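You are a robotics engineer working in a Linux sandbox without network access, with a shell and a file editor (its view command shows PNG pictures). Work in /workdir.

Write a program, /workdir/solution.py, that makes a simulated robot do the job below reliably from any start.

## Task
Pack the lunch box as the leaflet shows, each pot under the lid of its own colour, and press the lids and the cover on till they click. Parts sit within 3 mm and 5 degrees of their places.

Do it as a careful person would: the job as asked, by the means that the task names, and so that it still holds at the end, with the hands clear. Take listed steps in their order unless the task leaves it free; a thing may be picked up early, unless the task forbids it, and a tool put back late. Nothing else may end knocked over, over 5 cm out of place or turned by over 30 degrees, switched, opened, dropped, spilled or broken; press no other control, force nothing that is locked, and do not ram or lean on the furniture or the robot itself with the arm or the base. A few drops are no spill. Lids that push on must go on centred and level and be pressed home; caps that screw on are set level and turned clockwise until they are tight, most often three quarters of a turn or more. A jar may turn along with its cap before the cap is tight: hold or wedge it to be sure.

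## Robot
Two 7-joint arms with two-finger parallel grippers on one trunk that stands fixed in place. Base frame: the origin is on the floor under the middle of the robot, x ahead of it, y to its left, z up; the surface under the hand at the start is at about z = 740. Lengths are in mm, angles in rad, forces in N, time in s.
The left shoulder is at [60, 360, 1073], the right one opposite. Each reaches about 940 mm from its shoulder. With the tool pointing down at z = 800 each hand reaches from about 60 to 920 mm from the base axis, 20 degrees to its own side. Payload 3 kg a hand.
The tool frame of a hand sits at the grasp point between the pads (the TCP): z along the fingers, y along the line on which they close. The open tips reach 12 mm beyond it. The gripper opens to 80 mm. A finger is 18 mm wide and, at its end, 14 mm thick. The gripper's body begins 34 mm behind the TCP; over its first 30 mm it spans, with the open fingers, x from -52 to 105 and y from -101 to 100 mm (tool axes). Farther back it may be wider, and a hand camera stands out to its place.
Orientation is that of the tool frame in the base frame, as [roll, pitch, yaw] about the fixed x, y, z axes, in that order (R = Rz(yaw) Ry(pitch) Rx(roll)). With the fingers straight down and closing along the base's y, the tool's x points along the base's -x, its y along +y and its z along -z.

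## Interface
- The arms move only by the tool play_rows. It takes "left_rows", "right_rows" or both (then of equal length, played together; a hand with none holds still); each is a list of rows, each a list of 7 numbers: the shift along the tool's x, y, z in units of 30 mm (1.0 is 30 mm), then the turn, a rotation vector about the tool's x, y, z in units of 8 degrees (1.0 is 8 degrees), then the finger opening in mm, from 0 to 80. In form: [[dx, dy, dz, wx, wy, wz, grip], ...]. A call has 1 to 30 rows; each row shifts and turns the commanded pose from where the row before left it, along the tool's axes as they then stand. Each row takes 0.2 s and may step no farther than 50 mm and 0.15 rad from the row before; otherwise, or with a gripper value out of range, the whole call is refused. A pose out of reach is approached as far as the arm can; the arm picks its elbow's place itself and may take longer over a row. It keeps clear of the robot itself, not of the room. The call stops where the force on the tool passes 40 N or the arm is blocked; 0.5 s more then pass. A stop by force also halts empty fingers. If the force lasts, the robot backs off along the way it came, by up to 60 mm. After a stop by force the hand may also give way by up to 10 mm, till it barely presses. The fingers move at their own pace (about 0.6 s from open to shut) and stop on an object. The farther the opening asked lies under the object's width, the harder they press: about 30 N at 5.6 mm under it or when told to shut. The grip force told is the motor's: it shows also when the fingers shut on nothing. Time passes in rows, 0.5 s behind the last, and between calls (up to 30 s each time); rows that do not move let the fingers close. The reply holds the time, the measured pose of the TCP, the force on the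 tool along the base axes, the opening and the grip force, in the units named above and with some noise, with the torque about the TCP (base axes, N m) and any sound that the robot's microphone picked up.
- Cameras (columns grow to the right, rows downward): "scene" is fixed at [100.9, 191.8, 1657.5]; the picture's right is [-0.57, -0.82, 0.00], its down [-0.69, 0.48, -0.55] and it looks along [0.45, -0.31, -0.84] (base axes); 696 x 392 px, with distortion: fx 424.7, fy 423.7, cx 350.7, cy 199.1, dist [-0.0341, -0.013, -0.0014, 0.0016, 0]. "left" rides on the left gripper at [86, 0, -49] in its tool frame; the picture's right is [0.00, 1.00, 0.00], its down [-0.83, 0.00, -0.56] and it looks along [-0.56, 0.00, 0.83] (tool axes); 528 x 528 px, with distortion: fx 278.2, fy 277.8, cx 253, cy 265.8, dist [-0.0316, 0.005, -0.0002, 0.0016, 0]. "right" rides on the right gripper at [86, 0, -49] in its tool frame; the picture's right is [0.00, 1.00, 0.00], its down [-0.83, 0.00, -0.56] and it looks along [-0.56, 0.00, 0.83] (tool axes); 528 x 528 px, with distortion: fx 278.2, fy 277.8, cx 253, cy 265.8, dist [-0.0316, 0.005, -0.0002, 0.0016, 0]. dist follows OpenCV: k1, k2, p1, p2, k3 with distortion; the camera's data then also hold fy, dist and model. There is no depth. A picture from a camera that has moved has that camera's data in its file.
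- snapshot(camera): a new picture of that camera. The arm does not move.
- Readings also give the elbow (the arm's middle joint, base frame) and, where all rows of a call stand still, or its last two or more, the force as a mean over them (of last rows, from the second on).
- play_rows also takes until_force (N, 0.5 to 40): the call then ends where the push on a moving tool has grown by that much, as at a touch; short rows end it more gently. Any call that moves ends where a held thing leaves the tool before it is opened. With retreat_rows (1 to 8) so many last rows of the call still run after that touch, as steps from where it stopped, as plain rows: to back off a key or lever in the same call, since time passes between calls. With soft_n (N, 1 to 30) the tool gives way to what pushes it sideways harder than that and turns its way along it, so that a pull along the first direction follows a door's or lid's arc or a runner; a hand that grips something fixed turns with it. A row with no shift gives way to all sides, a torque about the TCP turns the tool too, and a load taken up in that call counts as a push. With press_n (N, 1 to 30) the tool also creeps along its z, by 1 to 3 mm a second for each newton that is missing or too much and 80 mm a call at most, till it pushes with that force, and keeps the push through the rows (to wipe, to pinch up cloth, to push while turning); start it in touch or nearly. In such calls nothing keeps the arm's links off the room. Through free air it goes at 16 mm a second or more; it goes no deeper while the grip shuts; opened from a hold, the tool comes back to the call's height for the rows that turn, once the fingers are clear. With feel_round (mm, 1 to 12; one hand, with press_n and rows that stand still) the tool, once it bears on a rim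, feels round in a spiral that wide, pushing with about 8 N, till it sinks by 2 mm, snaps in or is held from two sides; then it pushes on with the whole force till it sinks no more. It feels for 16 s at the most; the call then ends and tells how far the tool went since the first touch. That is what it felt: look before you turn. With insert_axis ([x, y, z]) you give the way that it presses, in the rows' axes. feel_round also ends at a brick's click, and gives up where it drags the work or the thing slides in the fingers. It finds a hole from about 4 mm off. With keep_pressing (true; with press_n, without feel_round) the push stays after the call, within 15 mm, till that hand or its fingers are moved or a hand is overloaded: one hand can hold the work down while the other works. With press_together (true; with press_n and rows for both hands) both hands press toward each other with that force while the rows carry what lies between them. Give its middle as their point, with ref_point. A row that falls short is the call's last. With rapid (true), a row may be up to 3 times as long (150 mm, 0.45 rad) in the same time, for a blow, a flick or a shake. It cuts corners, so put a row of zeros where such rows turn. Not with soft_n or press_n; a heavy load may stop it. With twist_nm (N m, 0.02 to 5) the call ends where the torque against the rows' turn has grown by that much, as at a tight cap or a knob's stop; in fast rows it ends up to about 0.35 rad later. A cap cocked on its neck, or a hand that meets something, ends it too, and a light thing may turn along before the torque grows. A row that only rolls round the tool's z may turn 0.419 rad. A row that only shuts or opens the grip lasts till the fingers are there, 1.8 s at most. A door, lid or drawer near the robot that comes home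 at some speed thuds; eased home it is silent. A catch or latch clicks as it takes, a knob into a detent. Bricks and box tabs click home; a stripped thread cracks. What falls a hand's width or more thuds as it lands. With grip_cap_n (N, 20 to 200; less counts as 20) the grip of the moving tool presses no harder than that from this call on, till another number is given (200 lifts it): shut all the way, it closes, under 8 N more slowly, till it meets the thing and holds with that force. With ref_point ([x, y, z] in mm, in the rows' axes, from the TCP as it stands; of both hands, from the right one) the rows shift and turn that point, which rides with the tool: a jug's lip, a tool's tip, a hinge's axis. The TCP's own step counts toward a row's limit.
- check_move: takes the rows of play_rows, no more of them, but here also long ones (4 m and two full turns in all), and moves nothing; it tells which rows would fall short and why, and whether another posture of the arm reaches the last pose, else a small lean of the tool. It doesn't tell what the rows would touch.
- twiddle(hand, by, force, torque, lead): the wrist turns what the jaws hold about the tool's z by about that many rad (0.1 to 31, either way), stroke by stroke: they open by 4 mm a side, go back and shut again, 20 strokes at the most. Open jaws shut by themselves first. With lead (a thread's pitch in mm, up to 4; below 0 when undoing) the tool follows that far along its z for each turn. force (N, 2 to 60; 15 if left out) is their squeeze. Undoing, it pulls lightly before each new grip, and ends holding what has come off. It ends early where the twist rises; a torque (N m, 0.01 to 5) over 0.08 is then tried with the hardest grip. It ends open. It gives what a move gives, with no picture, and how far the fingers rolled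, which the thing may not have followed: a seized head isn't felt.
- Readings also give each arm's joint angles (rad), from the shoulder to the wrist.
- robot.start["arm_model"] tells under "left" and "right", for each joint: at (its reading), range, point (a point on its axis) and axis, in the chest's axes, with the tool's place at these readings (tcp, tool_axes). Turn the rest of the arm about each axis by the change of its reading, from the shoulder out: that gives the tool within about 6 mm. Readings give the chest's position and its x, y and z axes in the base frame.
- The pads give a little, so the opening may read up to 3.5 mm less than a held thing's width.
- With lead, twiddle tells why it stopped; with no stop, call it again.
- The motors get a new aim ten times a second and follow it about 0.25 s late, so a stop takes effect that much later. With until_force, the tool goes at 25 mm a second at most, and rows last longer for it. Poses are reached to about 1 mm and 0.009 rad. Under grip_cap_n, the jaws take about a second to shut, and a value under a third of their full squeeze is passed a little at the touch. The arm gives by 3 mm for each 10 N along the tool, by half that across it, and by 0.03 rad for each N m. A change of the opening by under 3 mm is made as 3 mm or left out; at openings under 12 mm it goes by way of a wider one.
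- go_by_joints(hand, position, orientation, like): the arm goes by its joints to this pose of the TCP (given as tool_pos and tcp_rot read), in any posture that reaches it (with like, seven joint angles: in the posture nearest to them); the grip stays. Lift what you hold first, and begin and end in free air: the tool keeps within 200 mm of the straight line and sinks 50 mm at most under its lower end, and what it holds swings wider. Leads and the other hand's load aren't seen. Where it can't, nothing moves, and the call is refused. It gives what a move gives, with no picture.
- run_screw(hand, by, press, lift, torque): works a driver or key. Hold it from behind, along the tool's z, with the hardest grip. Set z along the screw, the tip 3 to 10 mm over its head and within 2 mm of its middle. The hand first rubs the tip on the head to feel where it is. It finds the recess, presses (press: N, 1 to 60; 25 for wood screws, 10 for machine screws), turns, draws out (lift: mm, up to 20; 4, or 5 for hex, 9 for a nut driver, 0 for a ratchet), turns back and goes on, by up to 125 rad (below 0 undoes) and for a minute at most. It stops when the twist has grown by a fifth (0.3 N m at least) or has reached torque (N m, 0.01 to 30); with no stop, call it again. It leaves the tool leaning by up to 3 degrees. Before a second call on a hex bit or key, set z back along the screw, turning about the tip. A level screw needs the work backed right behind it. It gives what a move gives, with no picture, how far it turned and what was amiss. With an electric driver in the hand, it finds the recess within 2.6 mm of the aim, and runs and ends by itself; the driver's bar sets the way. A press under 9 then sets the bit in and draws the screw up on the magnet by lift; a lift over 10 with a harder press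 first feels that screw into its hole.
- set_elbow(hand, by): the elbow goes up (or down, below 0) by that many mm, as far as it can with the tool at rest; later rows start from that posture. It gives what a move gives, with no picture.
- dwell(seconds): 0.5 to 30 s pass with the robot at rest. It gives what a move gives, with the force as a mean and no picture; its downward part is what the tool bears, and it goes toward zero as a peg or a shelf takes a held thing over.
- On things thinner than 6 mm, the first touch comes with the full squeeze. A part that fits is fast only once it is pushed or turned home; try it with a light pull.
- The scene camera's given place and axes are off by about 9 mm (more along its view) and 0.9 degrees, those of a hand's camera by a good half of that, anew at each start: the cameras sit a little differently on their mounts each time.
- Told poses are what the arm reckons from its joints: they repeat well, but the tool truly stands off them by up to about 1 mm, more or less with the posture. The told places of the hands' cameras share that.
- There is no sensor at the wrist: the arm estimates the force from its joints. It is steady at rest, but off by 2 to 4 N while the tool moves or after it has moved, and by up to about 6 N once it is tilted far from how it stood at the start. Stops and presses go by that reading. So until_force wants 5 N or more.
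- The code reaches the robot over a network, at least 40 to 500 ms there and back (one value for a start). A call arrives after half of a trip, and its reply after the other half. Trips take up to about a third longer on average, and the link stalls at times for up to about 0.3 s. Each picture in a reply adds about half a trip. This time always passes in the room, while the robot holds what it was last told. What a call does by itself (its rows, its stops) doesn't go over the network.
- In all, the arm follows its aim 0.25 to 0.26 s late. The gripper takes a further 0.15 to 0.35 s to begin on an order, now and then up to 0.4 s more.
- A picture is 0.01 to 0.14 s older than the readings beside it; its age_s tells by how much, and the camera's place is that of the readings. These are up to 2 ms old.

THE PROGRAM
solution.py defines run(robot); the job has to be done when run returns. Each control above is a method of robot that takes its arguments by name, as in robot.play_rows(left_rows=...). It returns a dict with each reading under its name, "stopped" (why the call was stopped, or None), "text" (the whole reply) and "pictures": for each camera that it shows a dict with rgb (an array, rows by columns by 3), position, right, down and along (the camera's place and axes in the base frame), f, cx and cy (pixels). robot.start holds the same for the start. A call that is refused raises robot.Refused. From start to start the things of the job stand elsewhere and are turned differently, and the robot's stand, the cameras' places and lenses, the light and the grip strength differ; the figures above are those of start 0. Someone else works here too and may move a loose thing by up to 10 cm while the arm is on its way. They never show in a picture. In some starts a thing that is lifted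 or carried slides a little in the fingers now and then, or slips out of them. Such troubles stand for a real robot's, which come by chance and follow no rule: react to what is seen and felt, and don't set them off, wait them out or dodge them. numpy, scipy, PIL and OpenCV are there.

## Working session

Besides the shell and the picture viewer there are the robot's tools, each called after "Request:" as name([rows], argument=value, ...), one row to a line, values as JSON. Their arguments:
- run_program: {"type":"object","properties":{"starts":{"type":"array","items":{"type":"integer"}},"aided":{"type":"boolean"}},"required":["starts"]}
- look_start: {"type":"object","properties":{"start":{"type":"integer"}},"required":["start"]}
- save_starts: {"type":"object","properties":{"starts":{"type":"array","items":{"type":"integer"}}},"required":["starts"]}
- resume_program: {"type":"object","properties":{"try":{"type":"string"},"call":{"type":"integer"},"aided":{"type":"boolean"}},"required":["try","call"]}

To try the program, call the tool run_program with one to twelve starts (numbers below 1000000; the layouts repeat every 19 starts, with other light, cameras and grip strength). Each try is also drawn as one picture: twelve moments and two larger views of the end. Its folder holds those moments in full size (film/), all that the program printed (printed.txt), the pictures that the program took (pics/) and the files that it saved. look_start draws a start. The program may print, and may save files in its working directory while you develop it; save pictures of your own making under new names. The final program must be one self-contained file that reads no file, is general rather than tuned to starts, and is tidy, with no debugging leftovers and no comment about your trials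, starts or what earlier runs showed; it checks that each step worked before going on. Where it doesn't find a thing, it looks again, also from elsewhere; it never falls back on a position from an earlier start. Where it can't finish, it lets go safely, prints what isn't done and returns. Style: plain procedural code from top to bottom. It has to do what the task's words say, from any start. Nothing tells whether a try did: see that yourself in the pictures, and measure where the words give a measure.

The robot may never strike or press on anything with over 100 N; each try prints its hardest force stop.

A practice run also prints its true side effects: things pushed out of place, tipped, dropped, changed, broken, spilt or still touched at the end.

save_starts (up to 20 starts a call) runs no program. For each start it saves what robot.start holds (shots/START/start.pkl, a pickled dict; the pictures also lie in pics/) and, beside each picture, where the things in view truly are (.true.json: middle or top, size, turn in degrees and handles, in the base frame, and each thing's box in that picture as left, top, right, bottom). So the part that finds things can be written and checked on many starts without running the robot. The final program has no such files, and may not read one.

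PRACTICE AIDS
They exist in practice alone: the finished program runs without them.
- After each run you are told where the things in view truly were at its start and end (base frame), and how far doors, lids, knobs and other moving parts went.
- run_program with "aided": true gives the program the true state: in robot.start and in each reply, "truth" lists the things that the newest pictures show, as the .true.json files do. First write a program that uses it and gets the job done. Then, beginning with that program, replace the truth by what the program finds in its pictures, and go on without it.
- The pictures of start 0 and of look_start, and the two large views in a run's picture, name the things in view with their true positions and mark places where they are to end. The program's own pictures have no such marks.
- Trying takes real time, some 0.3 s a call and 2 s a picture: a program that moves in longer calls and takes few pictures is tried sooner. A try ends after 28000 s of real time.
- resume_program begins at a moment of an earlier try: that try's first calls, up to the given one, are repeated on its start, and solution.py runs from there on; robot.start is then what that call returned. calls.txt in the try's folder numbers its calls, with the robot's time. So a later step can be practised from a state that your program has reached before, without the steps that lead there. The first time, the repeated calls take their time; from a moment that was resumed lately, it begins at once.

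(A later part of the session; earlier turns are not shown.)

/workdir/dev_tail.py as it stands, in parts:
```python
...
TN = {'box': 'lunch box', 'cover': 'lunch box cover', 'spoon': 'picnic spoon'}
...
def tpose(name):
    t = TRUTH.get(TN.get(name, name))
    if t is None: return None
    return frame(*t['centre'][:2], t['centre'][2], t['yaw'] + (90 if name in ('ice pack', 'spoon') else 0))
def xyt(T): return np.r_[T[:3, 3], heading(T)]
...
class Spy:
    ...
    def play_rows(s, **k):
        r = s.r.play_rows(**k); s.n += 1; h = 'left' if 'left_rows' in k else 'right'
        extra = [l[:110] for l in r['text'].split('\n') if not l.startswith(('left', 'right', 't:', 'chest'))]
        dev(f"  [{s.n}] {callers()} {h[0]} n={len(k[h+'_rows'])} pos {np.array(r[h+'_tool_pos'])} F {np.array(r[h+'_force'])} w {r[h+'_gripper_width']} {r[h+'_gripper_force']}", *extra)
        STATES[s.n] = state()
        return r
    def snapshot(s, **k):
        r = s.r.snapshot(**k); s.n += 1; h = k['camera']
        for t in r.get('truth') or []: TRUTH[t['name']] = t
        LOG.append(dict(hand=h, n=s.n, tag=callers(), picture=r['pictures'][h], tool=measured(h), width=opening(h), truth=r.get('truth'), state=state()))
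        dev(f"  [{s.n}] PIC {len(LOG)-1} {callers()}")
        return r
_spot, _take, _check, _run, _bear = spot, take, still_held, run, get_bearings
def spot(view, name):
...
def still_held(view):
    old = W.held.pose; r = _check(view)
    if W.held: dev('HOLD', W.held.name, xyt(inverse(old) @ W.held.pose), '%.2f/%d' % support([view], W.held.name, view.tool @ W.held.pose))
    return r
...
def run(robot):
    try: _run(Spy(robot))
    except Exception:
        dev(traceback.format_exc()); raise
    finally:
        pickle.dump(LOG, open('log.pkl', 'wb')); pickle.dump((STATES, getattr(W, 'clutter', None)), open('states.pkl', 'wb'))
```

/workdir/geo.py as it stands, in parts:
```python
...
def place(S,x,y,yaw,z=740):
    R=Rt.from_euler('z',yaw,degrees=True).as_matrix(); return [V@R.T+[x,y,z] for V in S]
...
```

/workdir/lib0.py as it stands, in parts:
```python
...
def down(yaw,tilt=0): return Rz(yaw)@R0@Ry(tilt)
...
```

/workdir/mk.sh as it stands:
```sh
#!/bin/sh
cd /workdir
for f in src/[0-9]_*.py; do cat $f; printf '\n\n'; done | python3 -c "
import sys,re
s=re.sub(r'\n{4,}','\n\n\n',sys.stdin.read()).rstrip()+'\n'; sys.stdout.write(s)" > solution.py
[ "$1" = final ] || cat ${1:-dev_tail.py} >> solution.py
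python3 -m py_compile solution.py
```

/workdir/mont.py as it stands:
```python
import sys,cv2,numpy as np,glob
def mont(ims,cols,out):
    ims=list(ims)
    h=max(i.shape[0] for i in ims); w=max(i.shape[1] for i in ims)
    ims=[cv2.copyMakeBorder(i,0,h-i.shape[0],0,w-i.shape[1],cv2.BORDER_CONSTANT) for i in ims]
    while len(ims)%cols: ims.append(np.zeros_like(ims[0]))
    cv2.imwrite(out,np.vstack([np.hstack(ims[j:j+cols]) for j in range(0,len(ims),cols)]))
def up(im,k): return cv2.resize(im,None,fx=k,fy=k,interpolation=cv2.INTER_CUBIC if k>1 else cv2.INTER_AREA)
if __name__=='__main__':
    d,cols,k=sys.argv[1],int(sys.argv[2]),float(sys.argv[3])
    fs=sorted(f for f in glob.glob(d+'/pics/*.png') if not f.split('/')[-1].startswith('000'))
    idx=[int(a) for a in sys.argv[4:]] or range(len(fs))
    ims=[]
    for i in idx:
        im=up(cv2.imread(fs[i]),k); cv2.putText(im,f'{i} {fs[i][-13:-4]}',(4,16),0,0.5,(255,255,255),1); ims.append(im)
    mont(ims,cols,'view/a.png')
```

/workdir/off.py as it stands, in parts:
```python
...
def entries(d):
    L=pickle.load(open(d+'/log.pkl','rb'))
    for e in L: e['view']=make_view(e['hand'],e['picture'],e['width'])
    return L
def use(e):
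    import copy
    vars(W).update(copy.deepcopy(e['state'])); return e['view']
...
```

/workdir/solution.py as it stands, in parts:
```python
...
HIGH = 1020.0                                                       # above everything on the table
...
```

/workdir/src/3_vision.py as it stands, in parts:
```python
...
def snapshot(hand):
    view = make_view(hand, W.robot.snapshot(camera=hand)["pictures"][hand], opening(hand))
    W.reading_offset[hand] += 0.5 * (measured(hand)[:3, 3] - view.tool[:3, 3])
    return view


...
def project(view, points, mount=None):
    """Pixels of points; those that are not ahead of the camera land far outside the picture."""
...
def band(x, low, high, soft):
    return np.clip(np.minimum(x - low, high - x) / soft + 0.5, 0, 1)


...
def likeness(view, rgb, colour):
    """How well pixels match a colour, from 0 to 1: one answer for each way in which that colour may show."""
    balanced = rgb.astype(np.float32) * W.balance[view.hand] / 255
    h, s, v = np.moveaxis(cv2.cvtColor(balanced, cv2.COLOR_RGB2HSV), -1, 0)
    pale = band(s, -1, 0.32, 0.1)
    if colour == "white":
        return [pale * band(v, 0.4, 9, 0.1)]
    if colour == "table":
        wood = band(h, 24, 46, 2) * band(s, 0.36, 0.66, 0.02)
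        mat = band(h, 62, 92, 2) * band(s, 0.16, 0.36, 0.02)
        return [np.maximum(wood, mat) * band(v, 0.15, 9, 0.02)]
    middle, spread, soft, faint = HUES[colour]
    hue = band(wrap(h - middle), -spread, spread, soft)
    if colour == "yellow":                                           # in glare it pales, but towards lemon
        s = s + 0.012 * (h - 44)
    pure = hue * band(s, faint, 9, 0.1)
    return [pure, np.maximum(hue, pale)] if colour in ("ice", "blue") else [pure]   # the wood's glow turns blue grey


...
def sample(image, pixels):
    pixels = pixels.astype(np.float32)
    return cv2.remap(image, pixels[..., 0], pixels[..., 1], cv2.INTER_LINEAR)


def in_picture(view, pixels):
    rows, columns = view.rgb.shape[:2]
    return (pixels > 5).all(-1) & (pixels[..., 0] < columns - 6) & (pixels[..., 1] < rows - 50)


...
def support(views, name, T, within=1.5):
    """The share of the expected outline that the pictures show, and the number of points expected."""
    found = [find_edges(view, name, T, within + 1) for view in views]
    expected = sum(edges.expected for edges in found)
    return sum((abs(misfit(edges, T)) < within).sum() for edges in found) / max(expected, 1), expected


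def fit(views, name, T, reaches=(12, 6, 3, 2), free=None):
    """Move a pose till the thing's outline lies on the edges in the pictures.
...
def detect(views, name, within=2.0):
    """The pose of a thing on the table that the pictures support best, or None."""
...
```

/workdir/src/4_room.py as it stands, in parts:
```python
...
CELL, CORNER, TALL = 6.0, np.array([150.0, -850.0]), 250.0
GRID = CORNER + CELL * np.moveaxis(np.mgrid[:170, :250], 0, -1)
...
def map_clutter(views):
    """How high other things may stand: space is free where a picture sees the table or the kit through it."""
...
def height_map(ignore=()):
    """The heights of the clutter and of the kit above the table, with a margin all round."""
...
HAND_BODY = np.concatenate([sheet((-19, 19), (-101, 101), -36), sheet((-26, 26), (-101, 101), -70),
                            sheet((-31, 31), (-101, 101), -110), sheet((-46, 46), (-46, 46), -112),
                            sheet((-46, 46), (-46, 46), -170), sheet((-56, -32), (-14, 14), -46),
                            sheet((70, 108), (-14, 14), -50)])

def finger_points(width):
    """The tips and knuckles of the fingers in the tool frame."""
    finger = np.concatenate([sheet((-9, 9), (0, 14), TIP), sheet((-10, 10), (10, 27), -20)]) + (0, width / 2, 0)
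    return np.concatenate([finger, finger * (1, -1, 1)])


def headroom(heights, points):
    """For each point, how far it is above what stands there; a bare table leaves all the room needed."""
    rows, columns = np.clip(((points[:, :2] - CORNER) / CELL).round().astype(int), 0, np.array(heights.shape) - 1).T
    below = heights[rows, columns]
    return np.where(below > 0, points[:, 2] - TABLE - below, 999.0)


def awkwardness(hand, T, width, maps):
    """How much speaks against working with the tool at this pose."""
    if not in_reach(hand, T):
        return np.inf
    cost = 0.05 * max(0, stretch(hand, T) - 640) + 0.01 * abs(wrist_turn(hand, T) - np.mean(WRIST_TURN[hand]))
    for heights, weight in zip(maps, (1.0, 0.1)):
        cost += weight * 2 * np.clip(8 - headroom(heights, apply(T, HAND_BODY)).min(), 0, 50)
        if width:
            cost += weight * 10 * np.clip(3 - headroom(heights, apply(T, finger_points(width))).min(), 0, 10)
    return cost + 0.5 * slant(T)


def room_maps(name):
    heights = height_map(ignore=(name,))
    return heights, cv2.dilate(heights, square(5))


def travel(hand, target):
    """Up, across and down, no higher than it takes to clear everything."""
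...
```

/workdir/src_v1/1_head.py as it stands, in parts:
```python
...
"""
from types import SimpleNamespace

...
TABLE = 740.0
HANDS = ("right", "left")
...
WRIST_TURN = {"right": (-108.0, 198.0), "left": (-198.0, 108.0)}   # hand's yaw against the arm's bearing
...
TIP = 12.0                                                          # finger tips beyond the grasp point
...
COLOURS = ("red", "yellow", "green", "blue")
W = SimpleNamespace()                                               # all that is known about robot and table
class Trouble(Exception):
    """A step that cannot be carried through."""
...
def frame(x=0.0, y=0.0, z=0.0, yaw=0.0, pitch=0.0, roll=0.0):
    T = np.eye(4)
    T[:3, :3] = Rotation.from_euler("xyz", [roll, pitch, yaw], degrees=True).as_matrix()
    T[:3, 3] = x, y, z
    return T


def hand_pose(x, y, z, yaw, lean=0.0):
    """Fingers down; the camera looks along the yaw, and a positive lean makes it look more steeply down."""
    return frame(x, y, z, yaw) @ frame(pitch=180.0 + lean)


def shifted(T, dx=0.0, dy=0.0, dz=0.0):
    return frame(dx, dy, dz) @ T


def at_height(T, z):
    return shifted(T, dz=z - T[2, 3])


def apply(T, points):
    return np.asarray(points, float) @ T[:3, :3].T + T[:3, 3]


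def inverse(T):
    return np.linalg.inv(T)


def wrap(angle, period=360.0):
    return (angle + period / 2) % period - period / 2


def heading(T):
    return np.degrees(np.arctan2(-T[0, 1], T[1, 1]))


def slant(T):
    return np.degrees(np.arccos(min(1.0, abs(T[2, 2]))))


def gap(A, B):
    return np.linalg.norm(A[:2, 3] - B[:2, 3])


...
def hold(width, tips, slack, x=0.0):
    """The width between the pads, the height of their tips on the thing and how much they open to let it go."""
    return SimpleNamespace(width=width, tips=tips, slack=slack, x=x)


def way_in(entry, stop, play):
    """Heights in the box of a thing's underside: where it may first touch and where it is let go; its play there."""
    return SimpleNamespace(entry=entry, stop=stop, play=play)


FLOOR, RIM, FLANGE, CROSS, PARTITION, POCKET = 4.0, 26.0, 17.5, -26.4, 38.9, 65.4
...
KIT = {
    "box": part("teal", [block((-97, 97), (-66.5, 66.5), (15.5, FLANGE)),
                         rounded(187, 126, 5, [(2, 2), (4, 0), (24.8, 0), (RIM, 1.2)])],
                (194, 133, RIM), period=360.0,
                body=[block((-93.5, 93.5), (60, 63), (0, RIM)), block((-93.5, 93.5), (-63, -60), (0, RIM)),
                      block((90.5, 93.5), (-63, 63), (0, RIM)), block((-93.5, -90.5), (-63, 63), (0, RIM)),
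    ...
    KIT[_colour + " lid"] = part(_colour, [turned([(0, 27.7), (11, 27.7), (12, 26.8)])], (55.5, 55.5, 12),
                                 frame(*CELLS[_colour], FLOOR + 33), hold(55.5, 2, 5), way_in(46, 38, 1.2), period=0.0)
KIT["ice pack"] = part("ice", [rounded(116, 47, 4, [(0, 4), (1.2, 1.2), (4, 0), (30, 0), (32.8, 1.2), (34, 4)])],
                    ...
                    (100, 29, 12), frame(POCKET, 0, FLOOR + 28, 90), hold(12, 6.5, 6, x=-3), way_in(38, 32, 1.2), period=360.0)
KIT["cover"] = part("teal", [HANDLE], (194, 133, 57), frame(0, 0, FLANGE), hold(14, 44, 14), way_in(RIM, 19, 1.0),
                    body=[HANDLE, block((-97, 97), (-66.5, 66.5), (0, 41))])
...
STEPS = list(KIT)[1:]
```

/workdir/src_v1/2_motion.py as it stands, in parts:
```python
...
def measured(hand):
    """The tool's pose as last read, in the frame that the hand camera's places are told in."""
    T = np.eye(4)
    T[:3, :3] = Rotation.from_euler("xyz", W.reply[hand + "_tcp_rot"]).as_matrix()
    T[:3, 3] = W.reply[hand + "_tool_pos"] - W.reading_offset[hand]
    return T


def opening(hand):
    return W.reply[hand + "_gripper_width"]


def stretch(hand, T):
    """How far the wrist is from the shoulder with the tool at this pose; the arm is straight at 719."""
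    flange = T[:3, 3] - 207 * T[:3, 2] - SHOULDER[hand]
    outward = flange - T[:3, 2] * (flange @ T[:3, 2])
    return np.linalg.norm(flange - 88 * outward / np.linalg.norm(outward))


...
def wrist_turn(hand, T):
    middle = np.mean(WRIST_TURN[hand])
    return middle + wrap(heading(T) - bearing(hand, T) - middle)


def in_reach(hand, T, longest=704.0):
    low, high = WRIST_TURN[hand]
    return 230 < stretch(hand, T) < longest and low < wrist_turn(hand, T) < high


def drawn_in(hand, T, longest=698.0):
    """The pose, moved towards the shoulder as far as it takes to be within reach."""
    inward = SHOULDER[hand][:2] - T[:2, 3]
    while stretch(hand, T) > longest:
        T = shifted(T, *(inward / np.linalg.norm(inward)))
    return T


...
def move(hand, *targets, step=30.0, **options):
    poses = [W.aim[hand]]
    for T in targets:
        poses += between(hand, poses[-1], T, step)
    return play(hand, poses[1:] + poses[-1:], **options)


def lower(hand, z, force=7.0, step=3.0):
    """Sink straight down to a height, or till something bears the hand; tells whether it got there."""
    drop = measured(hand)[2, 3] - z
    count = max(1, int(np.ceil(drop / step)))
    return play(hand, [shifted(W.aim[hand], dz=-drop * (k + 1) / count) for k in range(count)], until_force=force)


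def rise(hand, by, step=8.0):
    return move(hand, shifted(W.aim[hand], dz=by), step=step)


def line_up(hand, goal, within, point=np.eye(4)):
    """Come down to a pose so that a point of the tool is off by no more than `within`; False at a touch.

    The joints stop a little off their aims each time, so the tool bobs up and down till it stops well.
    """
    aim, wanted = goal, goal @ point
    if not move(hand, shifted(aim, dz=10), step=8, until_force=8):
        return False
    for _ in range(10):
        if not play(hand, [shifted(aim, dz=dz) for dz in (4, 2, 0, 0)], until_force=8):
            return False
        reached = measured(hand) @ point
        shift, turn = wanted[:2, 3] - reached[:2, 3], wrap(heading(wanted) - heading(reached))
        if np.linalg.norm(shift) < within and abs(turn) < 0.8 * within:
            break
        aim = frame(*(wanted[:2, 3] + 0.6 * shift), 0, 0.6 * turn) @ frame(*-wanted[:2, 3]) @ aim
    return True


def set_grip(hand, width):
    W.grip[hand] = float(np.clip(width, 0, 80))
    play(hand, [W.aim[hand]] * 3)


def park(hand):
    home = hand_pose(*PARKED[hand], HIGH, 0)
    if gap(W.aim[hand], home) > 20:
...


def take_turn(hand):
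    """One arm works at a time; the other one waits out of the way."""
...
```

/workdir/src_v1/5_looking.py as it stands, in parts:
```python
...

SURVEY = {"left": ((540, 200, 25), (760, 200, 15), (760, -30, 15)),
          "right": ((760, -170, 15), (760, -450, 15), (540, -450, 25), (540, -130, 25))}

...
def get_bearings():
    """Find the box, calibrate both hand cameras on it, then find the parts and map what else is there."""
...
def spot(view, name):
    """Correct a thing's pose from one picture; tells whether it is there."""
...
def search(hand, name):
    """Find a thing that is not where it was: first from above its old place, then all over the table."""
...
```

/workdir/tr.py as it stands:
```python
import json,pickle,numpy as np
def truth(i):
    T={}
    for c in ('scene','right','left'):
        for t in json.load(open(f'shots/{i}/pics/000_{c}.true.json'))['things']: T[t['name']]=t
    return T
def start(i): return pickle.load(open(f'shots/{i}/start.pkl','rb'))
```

View /workdir/view/a.png

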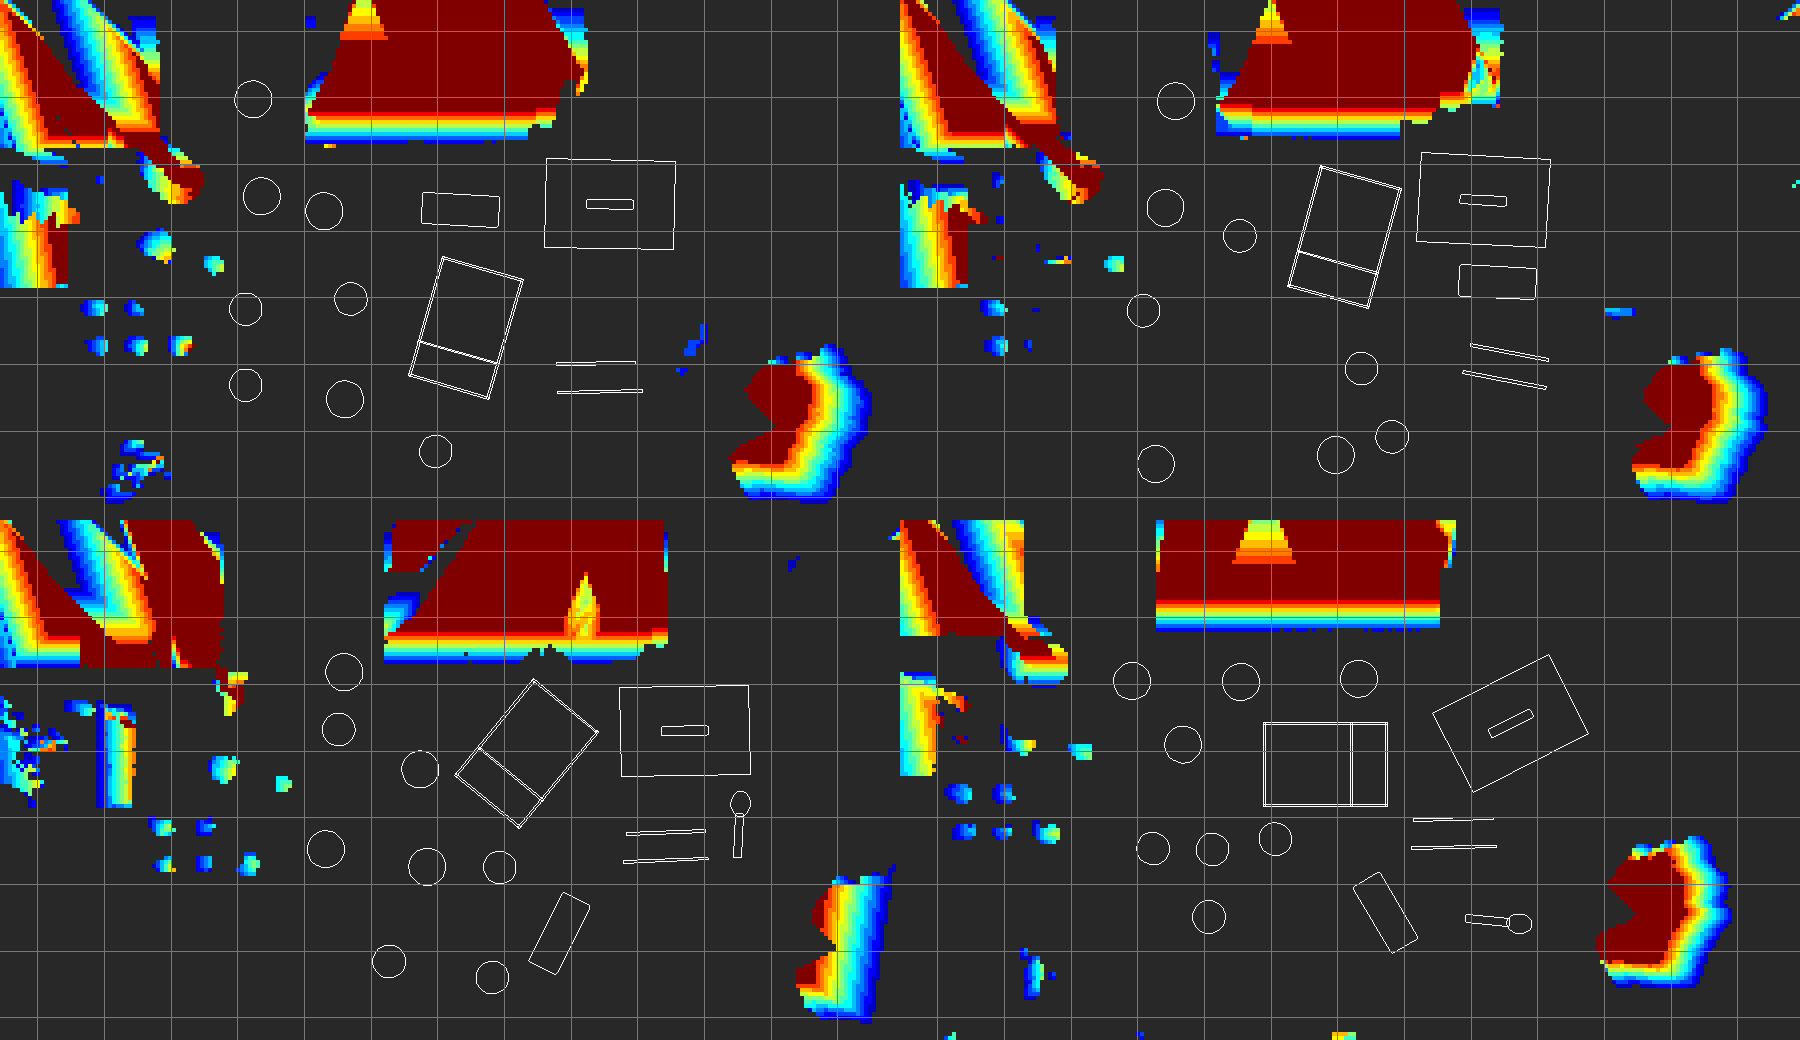

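```bash
cd /workdir && cat > t16.py <<'EOF'
from off import *
from tr import truth
ims=[]
for d,s in (('018_start1',1),('018_start3',3),('018_start0',0),('015_start8',8)):
    L=entries('runs/'+d); use(L[19]); t=truth(s)['picnic spoon']; T=frame(*t['centre'][:2],TABLE,t['yaw']+90)
    for i in (4,5):
        v=L[i]['view']; p=project(v,T[:3,3]).astype(int)
        if not in_picture(v,p): continue
        c=v.rgb[max(0,p[1]-60):p[1]+60,max(0,p[0]-60):p[0]+60]
        h=cv2.cvtColor(c.astype(np.float32)*W.balance[v.hand]/255,cv2.COLOR_RGB2HSV)
        q=project(v,apply(T,[(x,y,12) for x in range(-45,10,3) for y in (-3,0,3)]+[(x,y,6) for x in range(22,42,3) for y in (-6,0,6)]))
        hh=cv2.cvtColor(sample(v.rgb,q[None]).astype(np.float32)*W.balance[v.hand]/255,cv2.COLOR_RGB2HSV)[0]
        print(d,i,np.percentile(hh,[5,50,95],axis=0).T.round(2).tolist())
        ims.append(np.hstack([up(c[:,:,::-1].copy(),2),up(cv2.cvtColor(np.clip(h[...,1]*500,0,255).astype(np.uint8),cv2.COLOR_GRAY2BGR),2)]))
mont(ims,4,'view/a.png')
EOF
python3 t16.py
```

```text
018_start1 4 [[37.54, 41.07, 44.87], [0.16, 0.18, 0.19], [0.55, 0.73, 0.78]]
018_start1 5 [[36.52, 40.89, 44.77], [0.16, 0.17, 0.19], [0.59, 0.77, 0.79]]
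018_start3 5 [[37.71, 41.14, 44.43], [0.11, 0.13, 0.17], [0.88, 1.02, 1.04]]
018_start0 4 [[39.31, 41.08, 43.3], [0.14, 0.15, 0.16], [0.62, 0.82, 0.84]]
018_start0 5 [[39.15, 40.86, 42.67], [0.14, 0.16, 0.16], [0.7, 0.85, 0.88]]
015_start8 4 [[38.19, 39.44, 41.75], [0.18, 0.2, 0.2], [0.74, 1.0, 1.01]]
015_start8 5 [[39.07, 55.73, 56.63], [0.1, 0.12, 0.18], [0.85, 1.01, 1.01]]
```

View /workdir/view/a.png

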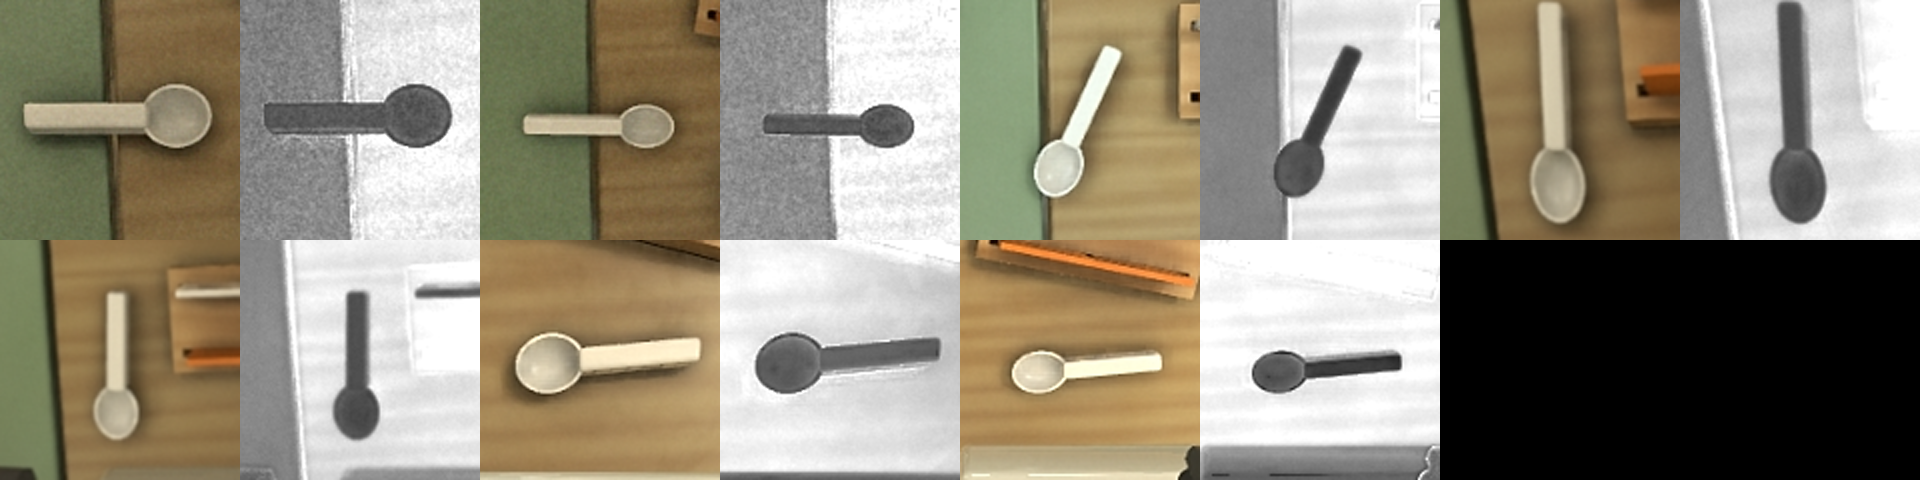

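```bash
cd /workdir && python3 - <<'EOF'
p='src/3_vision.py'; s=open(p).read()
s=s.replace('''    if colour == "white":
        return [pale * band(v, 0.4, 9, 0.1)]
    if colour == "table":
        wood = band(h, 24, 46, 2) * band(s, 0.36, 0.66, 0.02)
        mat = band(h, 62, 92, 2) * band(s, 0.16, 0.36, 0.02)
        return [np.maximum(wood, mat) * band(v, 0.15, 9, 0.02)]
''','''    if colour in ("white", "table"):
        wood = band(h, 24, 46, 2) * band(s, 0.36, 0.66, 0.02)
        mat = band(h, 60, 94, 6) * band(s, 0.17, 0.36, 0.04)
        return [pale * (1 - mat) * band(v, 0.4, 9, 0.1) if colour == "white" else np.maximum(wood, mat) * (v > 0.15)]
''')
open(p,'w').write(s)

p='src/2_motion.py'; s=open(p).read()
s=s.replace('''    return 230 < stretch(hand, T) < longest and low < wrist_turn(hand, T) < high
''','''    return 230 < stretch(hand, T) < longest and low + slant(T) / 3 < wrist_turn(hand, T) < high - slant(T) / 3
''')
open(p,'w').write(s)

p='src/4_room.py'; s=open(p).read()
a=s.index("def awkwardness"); b=s.index("def room_maps")
s=s[:a]+'''def awkwardness(hand, T, width, maps):
    """How much speaks against working with the tool at this pose; with no width the fingers are sure of room."""
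    if not in_reach(hand, T):
        return np.inf
    cost = 0.05 * max(0, stretch(hand, T) - 640) + 0.01 * abs(wrist_turn(hand, T) - np.mean(WRIST_TURN[hand]))
    cost += 0.5 * slant(T) + 80 * sum(gap(T, old) < 15 and np.linalg.norm((T - old)[:3, :3]) < 0.5 for old in W.failed)
    for heights, weight in zip(maps, (1.0, 0.1)):
        cost += weight * 8 * np.clip(4 - headroom(heights, apply(T, HAND_BODY)).min(), 0, 25)
        if width:
            cost += weight * 6 * np.clip(3 - headroom(heights, apply(T, finger_points(width))).min(), 0, 10)
    return cost


'''+s[b:]
s=s.replace('''def finger_points(width):''','''@lru_cache(None)
def finger_points(width):''')
open(p,'w').write(s)
p='src/1_head.py'; s=open(p).read()
s=s.replace("from types import","from functools import lru_cache\nfrom types import")
open(p,'w').write(s)
EOF
cat > src/6_planning.py <<'EOF'
# ---------------------------------------------------------------- choosing how to take hold

def grasp_pose(name, side=0.0, lean=0.0):
    """The tool's pose in the frame of the thing it holds; leaning fingers hold with their lower corners."""
    grip = KIT[name].hold
    return hand_pose(grip.x, 0, grip.tips + abs(lean) / 20, side, lean) @ frame(x=np.clip(lean / 3, -6, 6), z=-TIP)


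def stances(name, T, boxed):
    """The poses in which a thing is the same; in the box, round ones are held across their cell's diagonal."""
    period = KIT[name].period
    if period or not boxed:
        return [T @ frame(yaw=turn) for turn in np.arange(0, 360, period or 15)]
    return [frame(*T[:3, 3], heading(W.things["box"]) + turn) for turn in (45, 135, 225, 315)]


def seat_of(name):
    return W.things["box"] @ KIT[name].seat


def in_box(T):
    x, y, _ = apply(inverse(W.things["box"]), T[:3, 3])
    return abs(x) < KIT["box"].size[0] / 2 and abs(y) < KIT["box"].size[1] / 2


def best_pose(hand, poses, grasp, width, maps):
    """Of some poses of a thing, the one that the hand works at most easily, with its cost."""
    costs = [awkwardness(hand, T @ grasp, width, maps) for T in poses]
    return min(costs), poses[int(np.argmin(costs))]


def best_way(name, source, places=None, leans=(0,)):
    """The hand and grasp that take a thing most easily to its seat, or to one of some places on the table."""
    maps, width, boxed, ways = room_maps(name), KIT[name].hold.width, in_box(source), []
    sources, goals = stances(name, source, boxed), places or stances(name, seat_of(name), True)
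    for hand in HANDS:
        for side in (0, 180) if KIT[name].period == 360 else (0,):
            for lean in leans:
                grasp = grasp_pose(name, side, lean)
                taking, start = best_pose(hand, sources, grasp, 0 if boxed else width + 12, maps)
                putting, goal = best_pose(hand, goals, grasp, width + 8 if places else 0, maps)
                ways.append(SimpleNamespace(kind="ferry" if places else "pack", cost=taking + putting + (hand == "left"),
                                            hand=hand, grasp=grasp, start=start, goal=goal))
    return min(ways, key=lambda way: way.cost)


def free_places(name):
    """Poses on bare table between the arms, nearest to the middle first."""
    room = CELL * cv2.distanceTransform((height_map(ignore=(name,)) == 0).astype(np.uint8), cv2.DIST_L2, 5)
    spots = GRID[::4, ::4][(room > np.hypot(*KIT[name].size[:2]) / 2 + 20)[::4, ::4]]
    spots = spots[spots[:, 0] > 400]
    nearest = np.argsort(np.linalg.norm(spots - (520, -80), axis=1))[:6]
    return [frame(x, y, TABLE, yaw) for x, y in spots[nearest] for yaw in range(0, 360, 30)]


def best_drag(name):
    """The easiest way to draw a lid nearer with the edge of a shut finger on its top."""
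    maps, source, ways = room_maps(name), W.things[name], []
    radius = KIT[name].size[0] / 2
    rim = np.concatenate([frame(yaw=turn)[None, :3, 0] * radius for turn in range(0, 360, 20)])
    for course in range(120, 241, 20):
        pull = frame(yaw=course)[:3, 0]
        track = np.concatenate([source[:3, 3] + rim + length * pull for length in range(10, 81, 10)])
        blocked = 100 * (headroom(maps[0], track).min() < 0) + abs(course - 180) / 10
        for hand in HANDS:
            for roll in (-26, -16, 16, 26):
                edge = hand_pose(0, 0, KIT[name].size[2], 0) @ frame(roll=roll) @ frame(y=np.sign(roll) * -14, z=-TIP)
                for start in stances(name, source, False):
                    grasp = inverse(start) @ frame(*8 * pull) @ start @ edge
                    cost = awkwardness(hand, start @ grasp, 0, maps)
                    if cost < 200:
                        goal = frame(*80 * pull) @ start
                        cost += blocked + awkwardness(hand, goal @ grasp, 0, maps)
                    ways.append(SimpleNamespace(kind="drag", cost=cost, hand=hand, grasp=grasp, start=start,
                                                goal=frame(*80 * pull) @ start))
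    return min(ways, key=lambda way: way.cost)


def choose_way(name):
    """Straight into the box if one hand can do that with ease, else first to a place where it can."""
    way = best_way(name, W.things[name])
    if way.cost > 25 and not KIT[name].rest:
        ferry = best_way(name, W.things[name], free_places(name), (0, 12, -12, 24, -24, 34, -31))
        ferry.cost += 15 + best_way(name, ferry.goal).cost
        way = min(way, ferry, key=lambda way: way.cost)
    if way.cost > 90 and name.endswith("lid") and not in_box(W.things[name]):
        drag = best_drag(name)
        drag.cost += 50
        way = min(way, drag, key=lambda way: way.cost)
    if not np.isfinite(way.cost):
        raise Trouble(f"the {name} is out of reach")
    return way
EOF
rm src/6_handling.py; cat > src/7_handling.py <<'EOF'
# ---------------------------------------------------------------- taking and putting

NUDGES = ((0, 0, 0), (0, 0, 0), (1, 0, 0), (-1, 0, 0), (0, 1, 0), (0, -1, 0), (0, 0, 0.7), (0, 0, -0.7),
          (1, 1, 0), (-1, -1, 0), (1, -1, 0), (-1, 1, 0))            # x, y and yaw, in units of a thing's play


def depth(name):
    """How far the fingers reach down past a thing's top."""
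    return KIT[name].size[2] - KIT[name].hold.tips


def approach(name, way, width):
    """Hover over a thing and look at it; tells whether it is where it was thought to be."""
    take_turn(way.hand)
    W.things[name], W.grip[way.hand] = way.start, width
    if not travel(way.hand, shifted(way.start @ way.grasp, dz=depth(name) + 28)):
        W.failed.append(way.start @ way.grasp)
        rise(way.hand, 50)
        return False
    if spot(snapshot(way.hand), name):
        return True
    search(way.hand, name)
    return False


def take(name, way):
    """Shut the fingers on a thing; tells whether they have it."""
    hand, grip = way.hand, KIT[name].hold
    width = grip.width + (grip.slack if in_box(way.start) else 12)
    if not approach(name, way, width):
        return False
    goal = W.things[name] @ way.grasp
    if line_up(hand, shifted(goal, dz=depth(name) + 4), 0.4 if KIT[name].rest else 1.0) and lower(hand, goal[2, 3]):
        set_grip(hand, 0)
        if abs(opening(hand) + 0.7 - grip.width) < 2.5:
            pose = inverse(measured(hand)) @ W.things.pop(name)
            W.held = SimpleNamespace(name=name, hand=hand, pose=pose)
            return True
        set_grip(hand, width)
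    W.failed.append(goal)
    rise(hand, 50)
    return False


def drag(name, way):
    """Bear lightly on a lid and draw it along the table."""
    hand = way.hand
    if approach(name, way, 0.0):
        touch = W.things[name] @ way.grasp
        if not (move(hand, shifted(touch, dz=8), step=8, until_force=8) and not lower(hand, touch[2, 3] - 5, step=1.0)):
            W.failed.append(touch)
        else:
            move(hand, shifted(W.aim[hand], dz=-1.5))
            before = measured(hand)
            move(hand, shifted(W.aim[hand], *(way.goal - way.start)[:2, 3]), step=4, until_force=14)
            W.things[name] = shifted(W.things[name], *(measured(hand) - before)[:2, 3])
        rise(hand, 40)


def let_go():
    """Open the fingers a little and draw them up past the thing."""
    name, hand = W.held.name, W.held.hand
    T = measured(hand) @ W.held.pose
    W.things[name], W.held = frame(*T[:3, 3], heading(T)), None
    set_grip(hand, KIT[name].hold.width + KIT[name].hold.slack)
    rise(hand, depth(name) + 14, step=4)


def still_held(view):
    """Correct the pose of the held thing from a picture; tells whether it is still in the hand."""
    name, hand = W.held.name, W.held.hand
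    if opening(hand) < KIT[name].hold.width - 3:
        W.things[name], W.held = at_height(view.tool @ W.held.pose, TABLE), None
        return False
    T = fit([view], name, view.tool @ W.held.pose, (8, 4, 2, 2))
    W.held.pose = inverse(view.tool) @ T
    return True


def put_down(pose):
    """Set the held thing down outside the box."""
    name, hand = W.held.name, W.held.hand
    travel(hand, shifted(pose, dz=20) @ inverse(W.held.pose))
    if still_held(snapshot(hand)):
        goal = pose @ inverse(W.held.pose)
        line_up(hand, shifted(goal, dz=12), 0.4 if KIT[name].rest else 3, W.held.pose)
        lower(hand, goal[2, 3] - 2, step=1.5)
        let_go()
        W.things[name] = at_height(W.things[name], pose[2, 3])


def insert(name, way):
    """Set the held thing into its seat; tells whether it went all the way down."""
    hand, fit_in = way.hand, KIT[name].fit
    turn = frame(yaw=heading(way.goal) - heading(seat_of(name)))
    for nudge in NUDGES[:6] if name == "cover" else NUDGES:
        hover = frame(*W.things["box"][:2, 3], TABLE + 72, heading(seat_of(name) @ turn))
        travel(hand, drawn_in(hand, hover @ inverse(W.held.pose)))
        view = snapshot(hand)
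        if not still_held(view):
            return False
        if name != "cover" and not spot(view, "box"):
            search(hand, "box")
            continue
        seat = seat_of(name) @ turn
        if name.endswith("lid"):
            seat[:2, 3] = W.things[name.replace("lid", "pot")][:2, 3]
        x, y, yaw = fit_in.play * np.array(nudge)
        high, entry, stop = (at_height(seat @ frame(x, y, 0, yaw), TABLE + z) @ inverse(W.held.pose)
                             for z in (64, fit_in.entry, fit_in.stop))
        move(hand, high)
        if line_up(hand, shifted(entry, dz=2.5), 0.38 * fit_in.play, W.held.pose):
            lower(hand, stop[2, 3] - 1, step=1.0)
        dev(name, "short by", round(measured(hand)[2, 3] - stop[2, 3], 1))
        if measured(hand)[2, 3] < stop[2, 3] + 2.5:
            return True
        move(hand, high, step=6)
    return False


def centre(name):
    """Lift the held thing a little within the box and set it down again right on its place."""
    hand, now = W.held.hand, measured(W.held.hand) @ W.held.pose
    seat = min(stances(name, seat_of(name), True), key=lambda T: abs(wrap(heading(T) - heading(now))))
    goal = at_height(seat, now[2, 3]) @ inverse(W.held.pose)
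    rise(hand, 3)
    line_up(hand, shifted(goal, dz=3), 0.5, W.held.pose, above=4)
    lower(hand, goal[2, 3] - 0.5, step=1.0)


def press(hand, forces):
    """Push straight down, harder each time, till the click is heard."""
    for force in forces:
        lower(hand, measured(hand)[2, 3] - 28, force, step=1.0)
        dev("pressed to", round(measured(hand)[2, 3] - TIP - TABLE, 1), force, W.snapped)
        if W.snapped:
            return


def fasten(name):
    """Press the held lid or cover home and let it go; tells whether it clicked."""
    hand = W.held.hand
    press(hand, (26,))
    if W.snapped and name != "cover":                                # a hard push drags the pot aside
        centre(name)
    let_go()
    if not W.snapped:
        top = W.things[name] @ frame(z=KIT[name].size[2] + 10)
        move(hand, hand_pose(*top[:3, 3], heading(W.aim[hand])) @ frame(z=-TIP))
        set_grip(hand, 0)
        press(hand, (26, 36))
        rise(hand, 15)
    return W.snapped


# ---------------------------------------------------------------- the job

def look_at_box(hand):
    """A picture of the whole box from above, with its pose brought up to date."""
    take_turn(hand)
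    for _ in range(3):
        W.grip[hand] = 80.0
        travel(hand, drawn_in(hand, hand_pose(*W.things["box"][:2, 3], TABLE + 105, heading(W.aim[hand]))))
        view = snapshot(hand)
        if spot(view, "box"):
            return view
        search(hand, "box")
    raise Trouble("the box was lost from sight")


def out_of_place(view, name):
    """How far a packed thing is from its seat in a picture, in mm or degrees; None if it does not show there."""
    T = fit([view], name, W.things[name], (8, 4, 2, 2))
    share, expected = support([view], name, T)
    error = inverse(seat_of(name)) @ T
    dev("PLACED", name, error[:2, 3], "%.2f/%d" % (share, expected))
    if share < 0.4 or expected < 20:
        return None
    if not name.endswith("pot") or gap(T, W.things[name]) > 2.5:
        W.things[name] = T
    turn = wrap(heading(error), KIT[name].period) if KIT[name].period else 0.0
    return max(np.linalg.norm(error[:2, 3]), abs(turn) * 0.6)


def tidy(hand, names):
    """Look at packed things and centre those that are off their places."""
    for _ in range(2 + len(names)):
        view = look_at_box(hand)
        errors = {name: out_of_place(view, name) or 0.0 for name in names}
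        name = max(errors, key=errors.get)
        if errors[name] < (3.5 if name.endswith("pot") else 1.8) or KIT[name].rest:
            return
        way = best_way(name, W.things[name])
        if take(name, way):
            centre(name)
            let_go()
            note_packed(name)
        hand = way.hand


def note_packed(name):
    W.things[name] = at_height(W.things[name], seat_of(name)[2, 3])
    if name.endswith("lid"):
        W.things[name.replace("lid", "pot")] = at_height(W.things[name], TABLE + FLOOR)
    if name not in W.packed:
        W.packed.append(name)


def pack(name):
    """Bring one thing to its seat, with a fresh look and a fresh plan after each mishap."""
    W.failed = []
    for _ in range(10):
        if name not in W.things:
            search("right", name)
        way = choose_way(name)
        if name == "cover":
            tidy(way.hand, [colour + " lid" for colour in COLOURS] + ["spoon"])
        if way.kind == "drag":
            drag(name, way)
            continue
        if not take(name, way):
            continue
        rise(way.hand, 24, step=4)
        W.snapped = False
        if way.kind == "ferry" or not insert(name, way):
            if W.held:
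                put_down(way.goal if way.kind == "ferry" else way.start)
            continue
        if not name.endswith(("lid", "cover")):
            let_go()
        elif not fasten(name):
            continue
        note_packed(name)
        if name != "cover":
            tidy(way.hand, [name])
        return
    raise Trouble(f"the {name} could not be packed")


def run(robot):
    W.robot, W.reply, W.held, W.packed, W.failed, W.snapped = robot, robot.start, None, [], [], False
    W.reading_offset = {hand: np.zeros(3) for hand in HANDS}
    W.aim = {hand: measured(hand) for hand in HANDS}
    W.grip = {hand: 80.0 for hand in HANDS}
    W.mount = {hand: np.eye(4) for hand in HANDS}
    try:
        get_bearings()
        for name in STEPS:
            pack(name)
    except Trouble as trouble:
        print("Not done:", trouble)
    for hand in HANDS:
        park(hand)
EOF
python3 - <<'EOF'
p='/workdir/src/2_motion.py'; s=open(p).read()
s=s.replace("def line_up(hand, goal, within, point=np.eye(4)):","def line_up(hand, goal, within, point=np.eye(4), above=10.0):").replace("shifted(aim, dz=10), step=8","shifted(aim, dz=above), step=8")
open(p,'w').write(s)
p='/workdir/src/1_head.py'; s=open(p).read()
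s=s.replace("way_in(46, 38, 1.2)","way_in(46, 40, 1.2)").replace("way_in(RIM, 19, 1.0)","way_in(RIM, 21, 1.0)")
open(p,'w').write(s)
EOF
cat > t6.py <<'EOF'
from off import *
def dev(*a): pass
for d in sys.argv[1:]:
    L=entries(d); use(L[19]); W.failed=[]; V=[e['view'] for e in L[:19]]
    box=W.things['box']; W.things={'box':box}
    for n in STEPS:
        T=detect(V[:7],n)
        if T is not None: W.things[n]=T
    W.clutter=map_clutter(V); out=[]; t0=time.time()
    for n in STEPS:
        if n not in W.things: out.append(n+'?'); continue
        s=''
        for k in range(4):
            w=choose_way(n); s+='%s%s%.0f'%(w.hand[0],'' if w.kind=='pack' else '['+w.kind[0]+'%.0f/%.0f]'%(slant(w.grasp),heading(w.start@w.grasp)),w.cost)
            if w.kind=='pack': break
            W.things[n]=w.goal; s+='>'
        out.append(s); W.things[n]=seat_of(n); W.packed.append(n)
    print(d[5:],' '.join(out),'%.1fs'%(time.time()-t0))
EOF
python3 t6.py runs/018_start*; python3 - <<'EOF'
from off import *
for roll in (26,-26):
    e=hand_pose(0,0,12,0)@frame(roll=roll)@frame(y=np.sign(roll)*-14,z=-TIP); print(apply(e,[(0,14,12),(0,-14,12),(0,101,-36),(0,-101,-36)]))
EOF
```

```text
018_start0 r7 r1 r1 r4 r1 r0 r0 r0 r0 l[f24/-27]43>r0 r1 r2 r1 0.3s
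018_start1 r7 r0 r0 r2 r2 r2 r0 l[f0/-76]17>r0 r1 l[f31/-15]337>r0 r6 r1 r1 0.5s
018_start2 r7 r1 r1 r0 r0 r1 l[f12/-8]32>r1 l[f0/-61]18>r0 l1 r[f12/27]34>r0 r1 r2 r1 0.6s
018_start3 r7 r0 r0 r0 r0 l2 l24 l2 r0 l[f31/-27]271>r0 r0 r221 r1 0.7s
[[  0.     0.    12.  ]
 [ -0.   -25.17  24.27]
 [ -0.    99.24  17.  ]
 [ -0.   -82.32 105.55]]
[[ -0.    25.17  24.27]
 [  0.     0.    12.  ]
 [ -0.    82.32 105.55]
 [ -0.   -99.24  17.  ]]
```

```bash
cd /workdir && cat > t17.py <<'EOF'
from off import *
L=entries('runs/018_start3'); use(L[19]); W.failed=[]; V=[e['view'] for e in L[:19]]
W.things['spoon']=detect(V[:7],'spoon'); W.clutter=map_clutter(V)
for n in ('red lid','yellow lid'): W.things.pop(n)
n='blue lid'; maps=room_maps(n); S=W.things[n]
for roll in (16,26,-26):
  for yaw in (-120,-105,-90,-75,75,90):
    T=shifted(hand_pose(*S[:2,3],TABLE+12,yaw),-8)@frame(roll=roll)@frame(y=np.sign(roll)*-14,z=-TIP)
    h=headroom(maps[0],apply(T,HAND_BODY))
    if stretch('left',T)<740: print(roll,yaw,'%.0f %.0f'%(stretch('left',T),wrist_turn('left',T)),h.min().round(),HAND_BODY[h.argmin()],apply(T,HAND_BODY[h.argmin()]))
n='spoon'; maps=room_maps(n)
for side in (0,180):
    T=W.things[n]@grasp_pose(n,side); h=headroom(maps[0],apply(T,HAND_BODY)); print(side,wrist_turn('right',T),h.min(),apply(T,HAND_BODY[h.argmin()]), wrist_turn('right',seat_of(n)@grasp_pose(n,side)))
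EOF
python3 t17.py
```

```text
16 75 730 87 -48.0 [ 77.6 -14.  -50. ] [879.36  99.53 819.32]
16 90 731 102 -104.0 [108. -14. -50.] [899.78  69.03 819.32]
26 75 705 87 -19.0 [ 92.8 -14.  -50. ] [863.99  87.91 820.  ]
26 90 706 102 -75.0 [ 85.2 -14.  -50. ] [887.94  91.83 820.  ]
-26 -120 708 -107 -166.0 [   4.43 -101.   -110.  ] [778.14 246.7  823.51]
-26 -105 705 -93 999.0 [ -19. -101.  -36.] [789.18 184.36 757.  ]
-26 -90 706 -78 999.0 [ -19. -101.  -36.] [790.72 158.03 757.  ]
-26 -75 711 -63 999.0 [ -19. -101.  -36.] [799.02 132.99 757.  ]
0 -10.99623054112422 -195.5 [ 491.24 -573.51  794.5 ] -134.97234116557
180 169.0037694588758 -195.5 [ 456.8  -557.44  794.5 ] 45.027658834430014
```

```bash
cd /workdir && python3 - <<'EOF'
p='src/6_planning.py'; s=open(p).read()
s=s.replace("(-26, -16, 16, 26)","(-28, -18, 18, 28)").replace("frame(*8 * pull)","frame(*10 * pull)")
open(p,'w').write(s)
p='src/2_motion.py'; s=open(p).read()
s=s.replace("longest=704.0","longest=707.0")
open(p,'w').write(s)
p='src/5_looking.py'; s=open(p).read()
s=s.replace('''SURVEY = {"left": ((540, 200, 25), (760, 200, 15), (760, -30, 15)),
          "right": ((760, -170, 15), (760, -450, 15), (540, -450, 25), (540, -130, 25))}''','''SURVEY = {"left": ((540, 200, 25), (740, 400, 15), (760, 200, 15), (760, -30, 15)),          # x, y and lean
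          "right": ((520, -700, 25), (540, -450, 25), (760, -450, 15), (760, -170, 15), (540, -130, 25))}''')
open(p,'w').write(s)
p='dev_tail.py'; s=open(p).read()
s=s.replace("_spot, _take, _check, _run, _bear = spot, take, still_held, run, get_bearings","_spot, _approach, _check, _run, _bear = spot, approach, still_held, run, get_bearings")
a=s.index("def take("); b=s.index("def run(")
s=s[:a]+'''def approach(name, way, width):
    dev('TAKE', name, way.hand, way.kind, 'cost %.0f slant %.0f' % (way.cost, slant(way.grasp)), xyt(way.start).round(), xyt(way.goal).round())
    return _approach(name, way, width)
def final_truth():
    box = tpose('box')
    if box is None: return
    box = at_height(box, TABLE); out = []
    if abs(wrap(heading(box) - heading(W.things['box']))) < 1.5: box[:3, :3] = W.things['box'][:3, :3]
    for n in STEPS:
        t = tpose(n)
        if t is None: out.append(n + ' ?'); continue
        e = inverse(box @ KIT[n].seat) @ t; e[2, 3] -= KIT[n].size[2] / 2
        out.append('%s %.1f/%.0f%s' % (n[0] + n.split()[-1][0], np.hypot(*e[:2, 3]), e[2, 3], '/%.0f' % wrap(heading(e), KIT[n].period) if KIT[n].period else ''))
    dev('FINAL', ' '.join(out))
'''+s[b:]
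s=s.replace("    try: _run(Spy(robot))\n","    try:\n        _run(Spy(robot))\n        if TRUTH:\n            move('right', drawn_in('right', hand_pose(*W.things['box'][:2, 3], HIGH, 0, 20))); snapshot('right'); final_truth(); park('right')\n")
s=s.replace("        for t in r.get('truth') or []: TRUTH[t['name']] = t\n","        for t in r.get('truth') or []: TRUTH[t['name']] = t\n")
s=s.replace("if not l.startswith(('left', 'right', 't:', 'chest'))]","if not l.startswith(('left', 'right', 't:', 'chest', 'truth'))]")
s=s.replace("'%.2f/%d' % support([view], W.held.name, view.tool @ W.held.pose))","'%.2f/%d' % support([view], W.held.name, view.tool @ W.held.pose), 'true', None if tpose(W.held.name) is None else np.r_[(tpose(W.held.name) - view.tool @ W.held.pose @ frame(z=KIT[W.held.name].size[2] / 2))[:3, 3].round(1), TRUTH[TN.get(W.held.name, W.held.name)].get('tilt', 0)])\n    else: dev('LOST')")
open(p,'w').write(s)
EOF
./mk.sh; python3 t6.py runs/018_start*; python3 -m pyflakes solution.py 2>/dev/null | head
```

```text
018_start0 r7 r1 r1 r4 r1 r0 r0 r0 r0 l[f24/-27]43>r0 r1 r2 r1 0.3s
018_start1 r7 r0 r0 r2 r2 r2 r0 l[f0/-76]17>r0 r1 l[f31/-30]77>r0 r6 r1 r1 0.4s
018_start2 r7 r1 r1 r0 r0 r1 l[f12/-8]32>r1 l7 l1 r4 r1 r2 r1 0.2s
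018_start3 r7 r0 r0 r0 r0 l2 l24 l2 r0 l[f31/-27]271>r0 r0 r221 r1 0.6s
```

```bash
cd /workdir && cat > t17.py <<'EOF'
from off import *
L=entries('runs/018_start3'); use(L[19]); W.failed=[]; V=[e['view'] for e in L[:19]]
W.clutter=map_clutter(V)
for n in ('red lid','yellow lid'): W.things.pop(n)
n='blue lid'; maps=room_maps(n); S=W.things[n]
w=best_drag(n); print(w.cost,xyt(w.start@w.grasp),xyt(w.goal@w.grasp))
for yaw in (-105,-90,-75):
  for dx in (-10,-90):
    T=shifted(hand_pose(*S[:2,3],TABLE+12,yaw),dx)@frame(roll=-28)@frame(y=14,z=-TIP)
    h=headroom(maps[0],apply(T,HAND_BODY))
    print(yaw,dx,awkwardness('left',T,0,maps),'%.0f %.0f'%(stretch('left',T),wrist_turn('left',T)),h.min().round(),HAND_BODY[h.argmin()],apply(T,HAND_BODY[h.argmin()]))
EOF
python3 t17.py
```

```text
222.76761198808006 [894.55 175.68 769.17  78.47] [814.55 175.68 769.17  78.47]
-105 -10 237.42318188616116 699 -93 -92.0 [  46.  -46. -170.] [790.04 250.89 897.67]
-105 -90 234.46243006758496 623 -91 -183.0 [ 70. -14. -50.] [797.96 252.18 806.74]
-90 -10 17.33855188385425 700 -78 999.0 [ -19. -101.  -36.] [788.61 158.03 753.54]
-90 -90 234.31371816309058 625 -76 -183.0 [ 70. -14. -50.] [778.85 247.03 806.74]
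-75 -10 34.08893314943013 706 -63 999.0 [ -19. -101.  -36.] [796.91 132.96 753.54]
-75 -90 234.1649278516482 630 -61 -183.0 [ 85.2 -14.  -50. ] [757.79 251.79 806.74]
```

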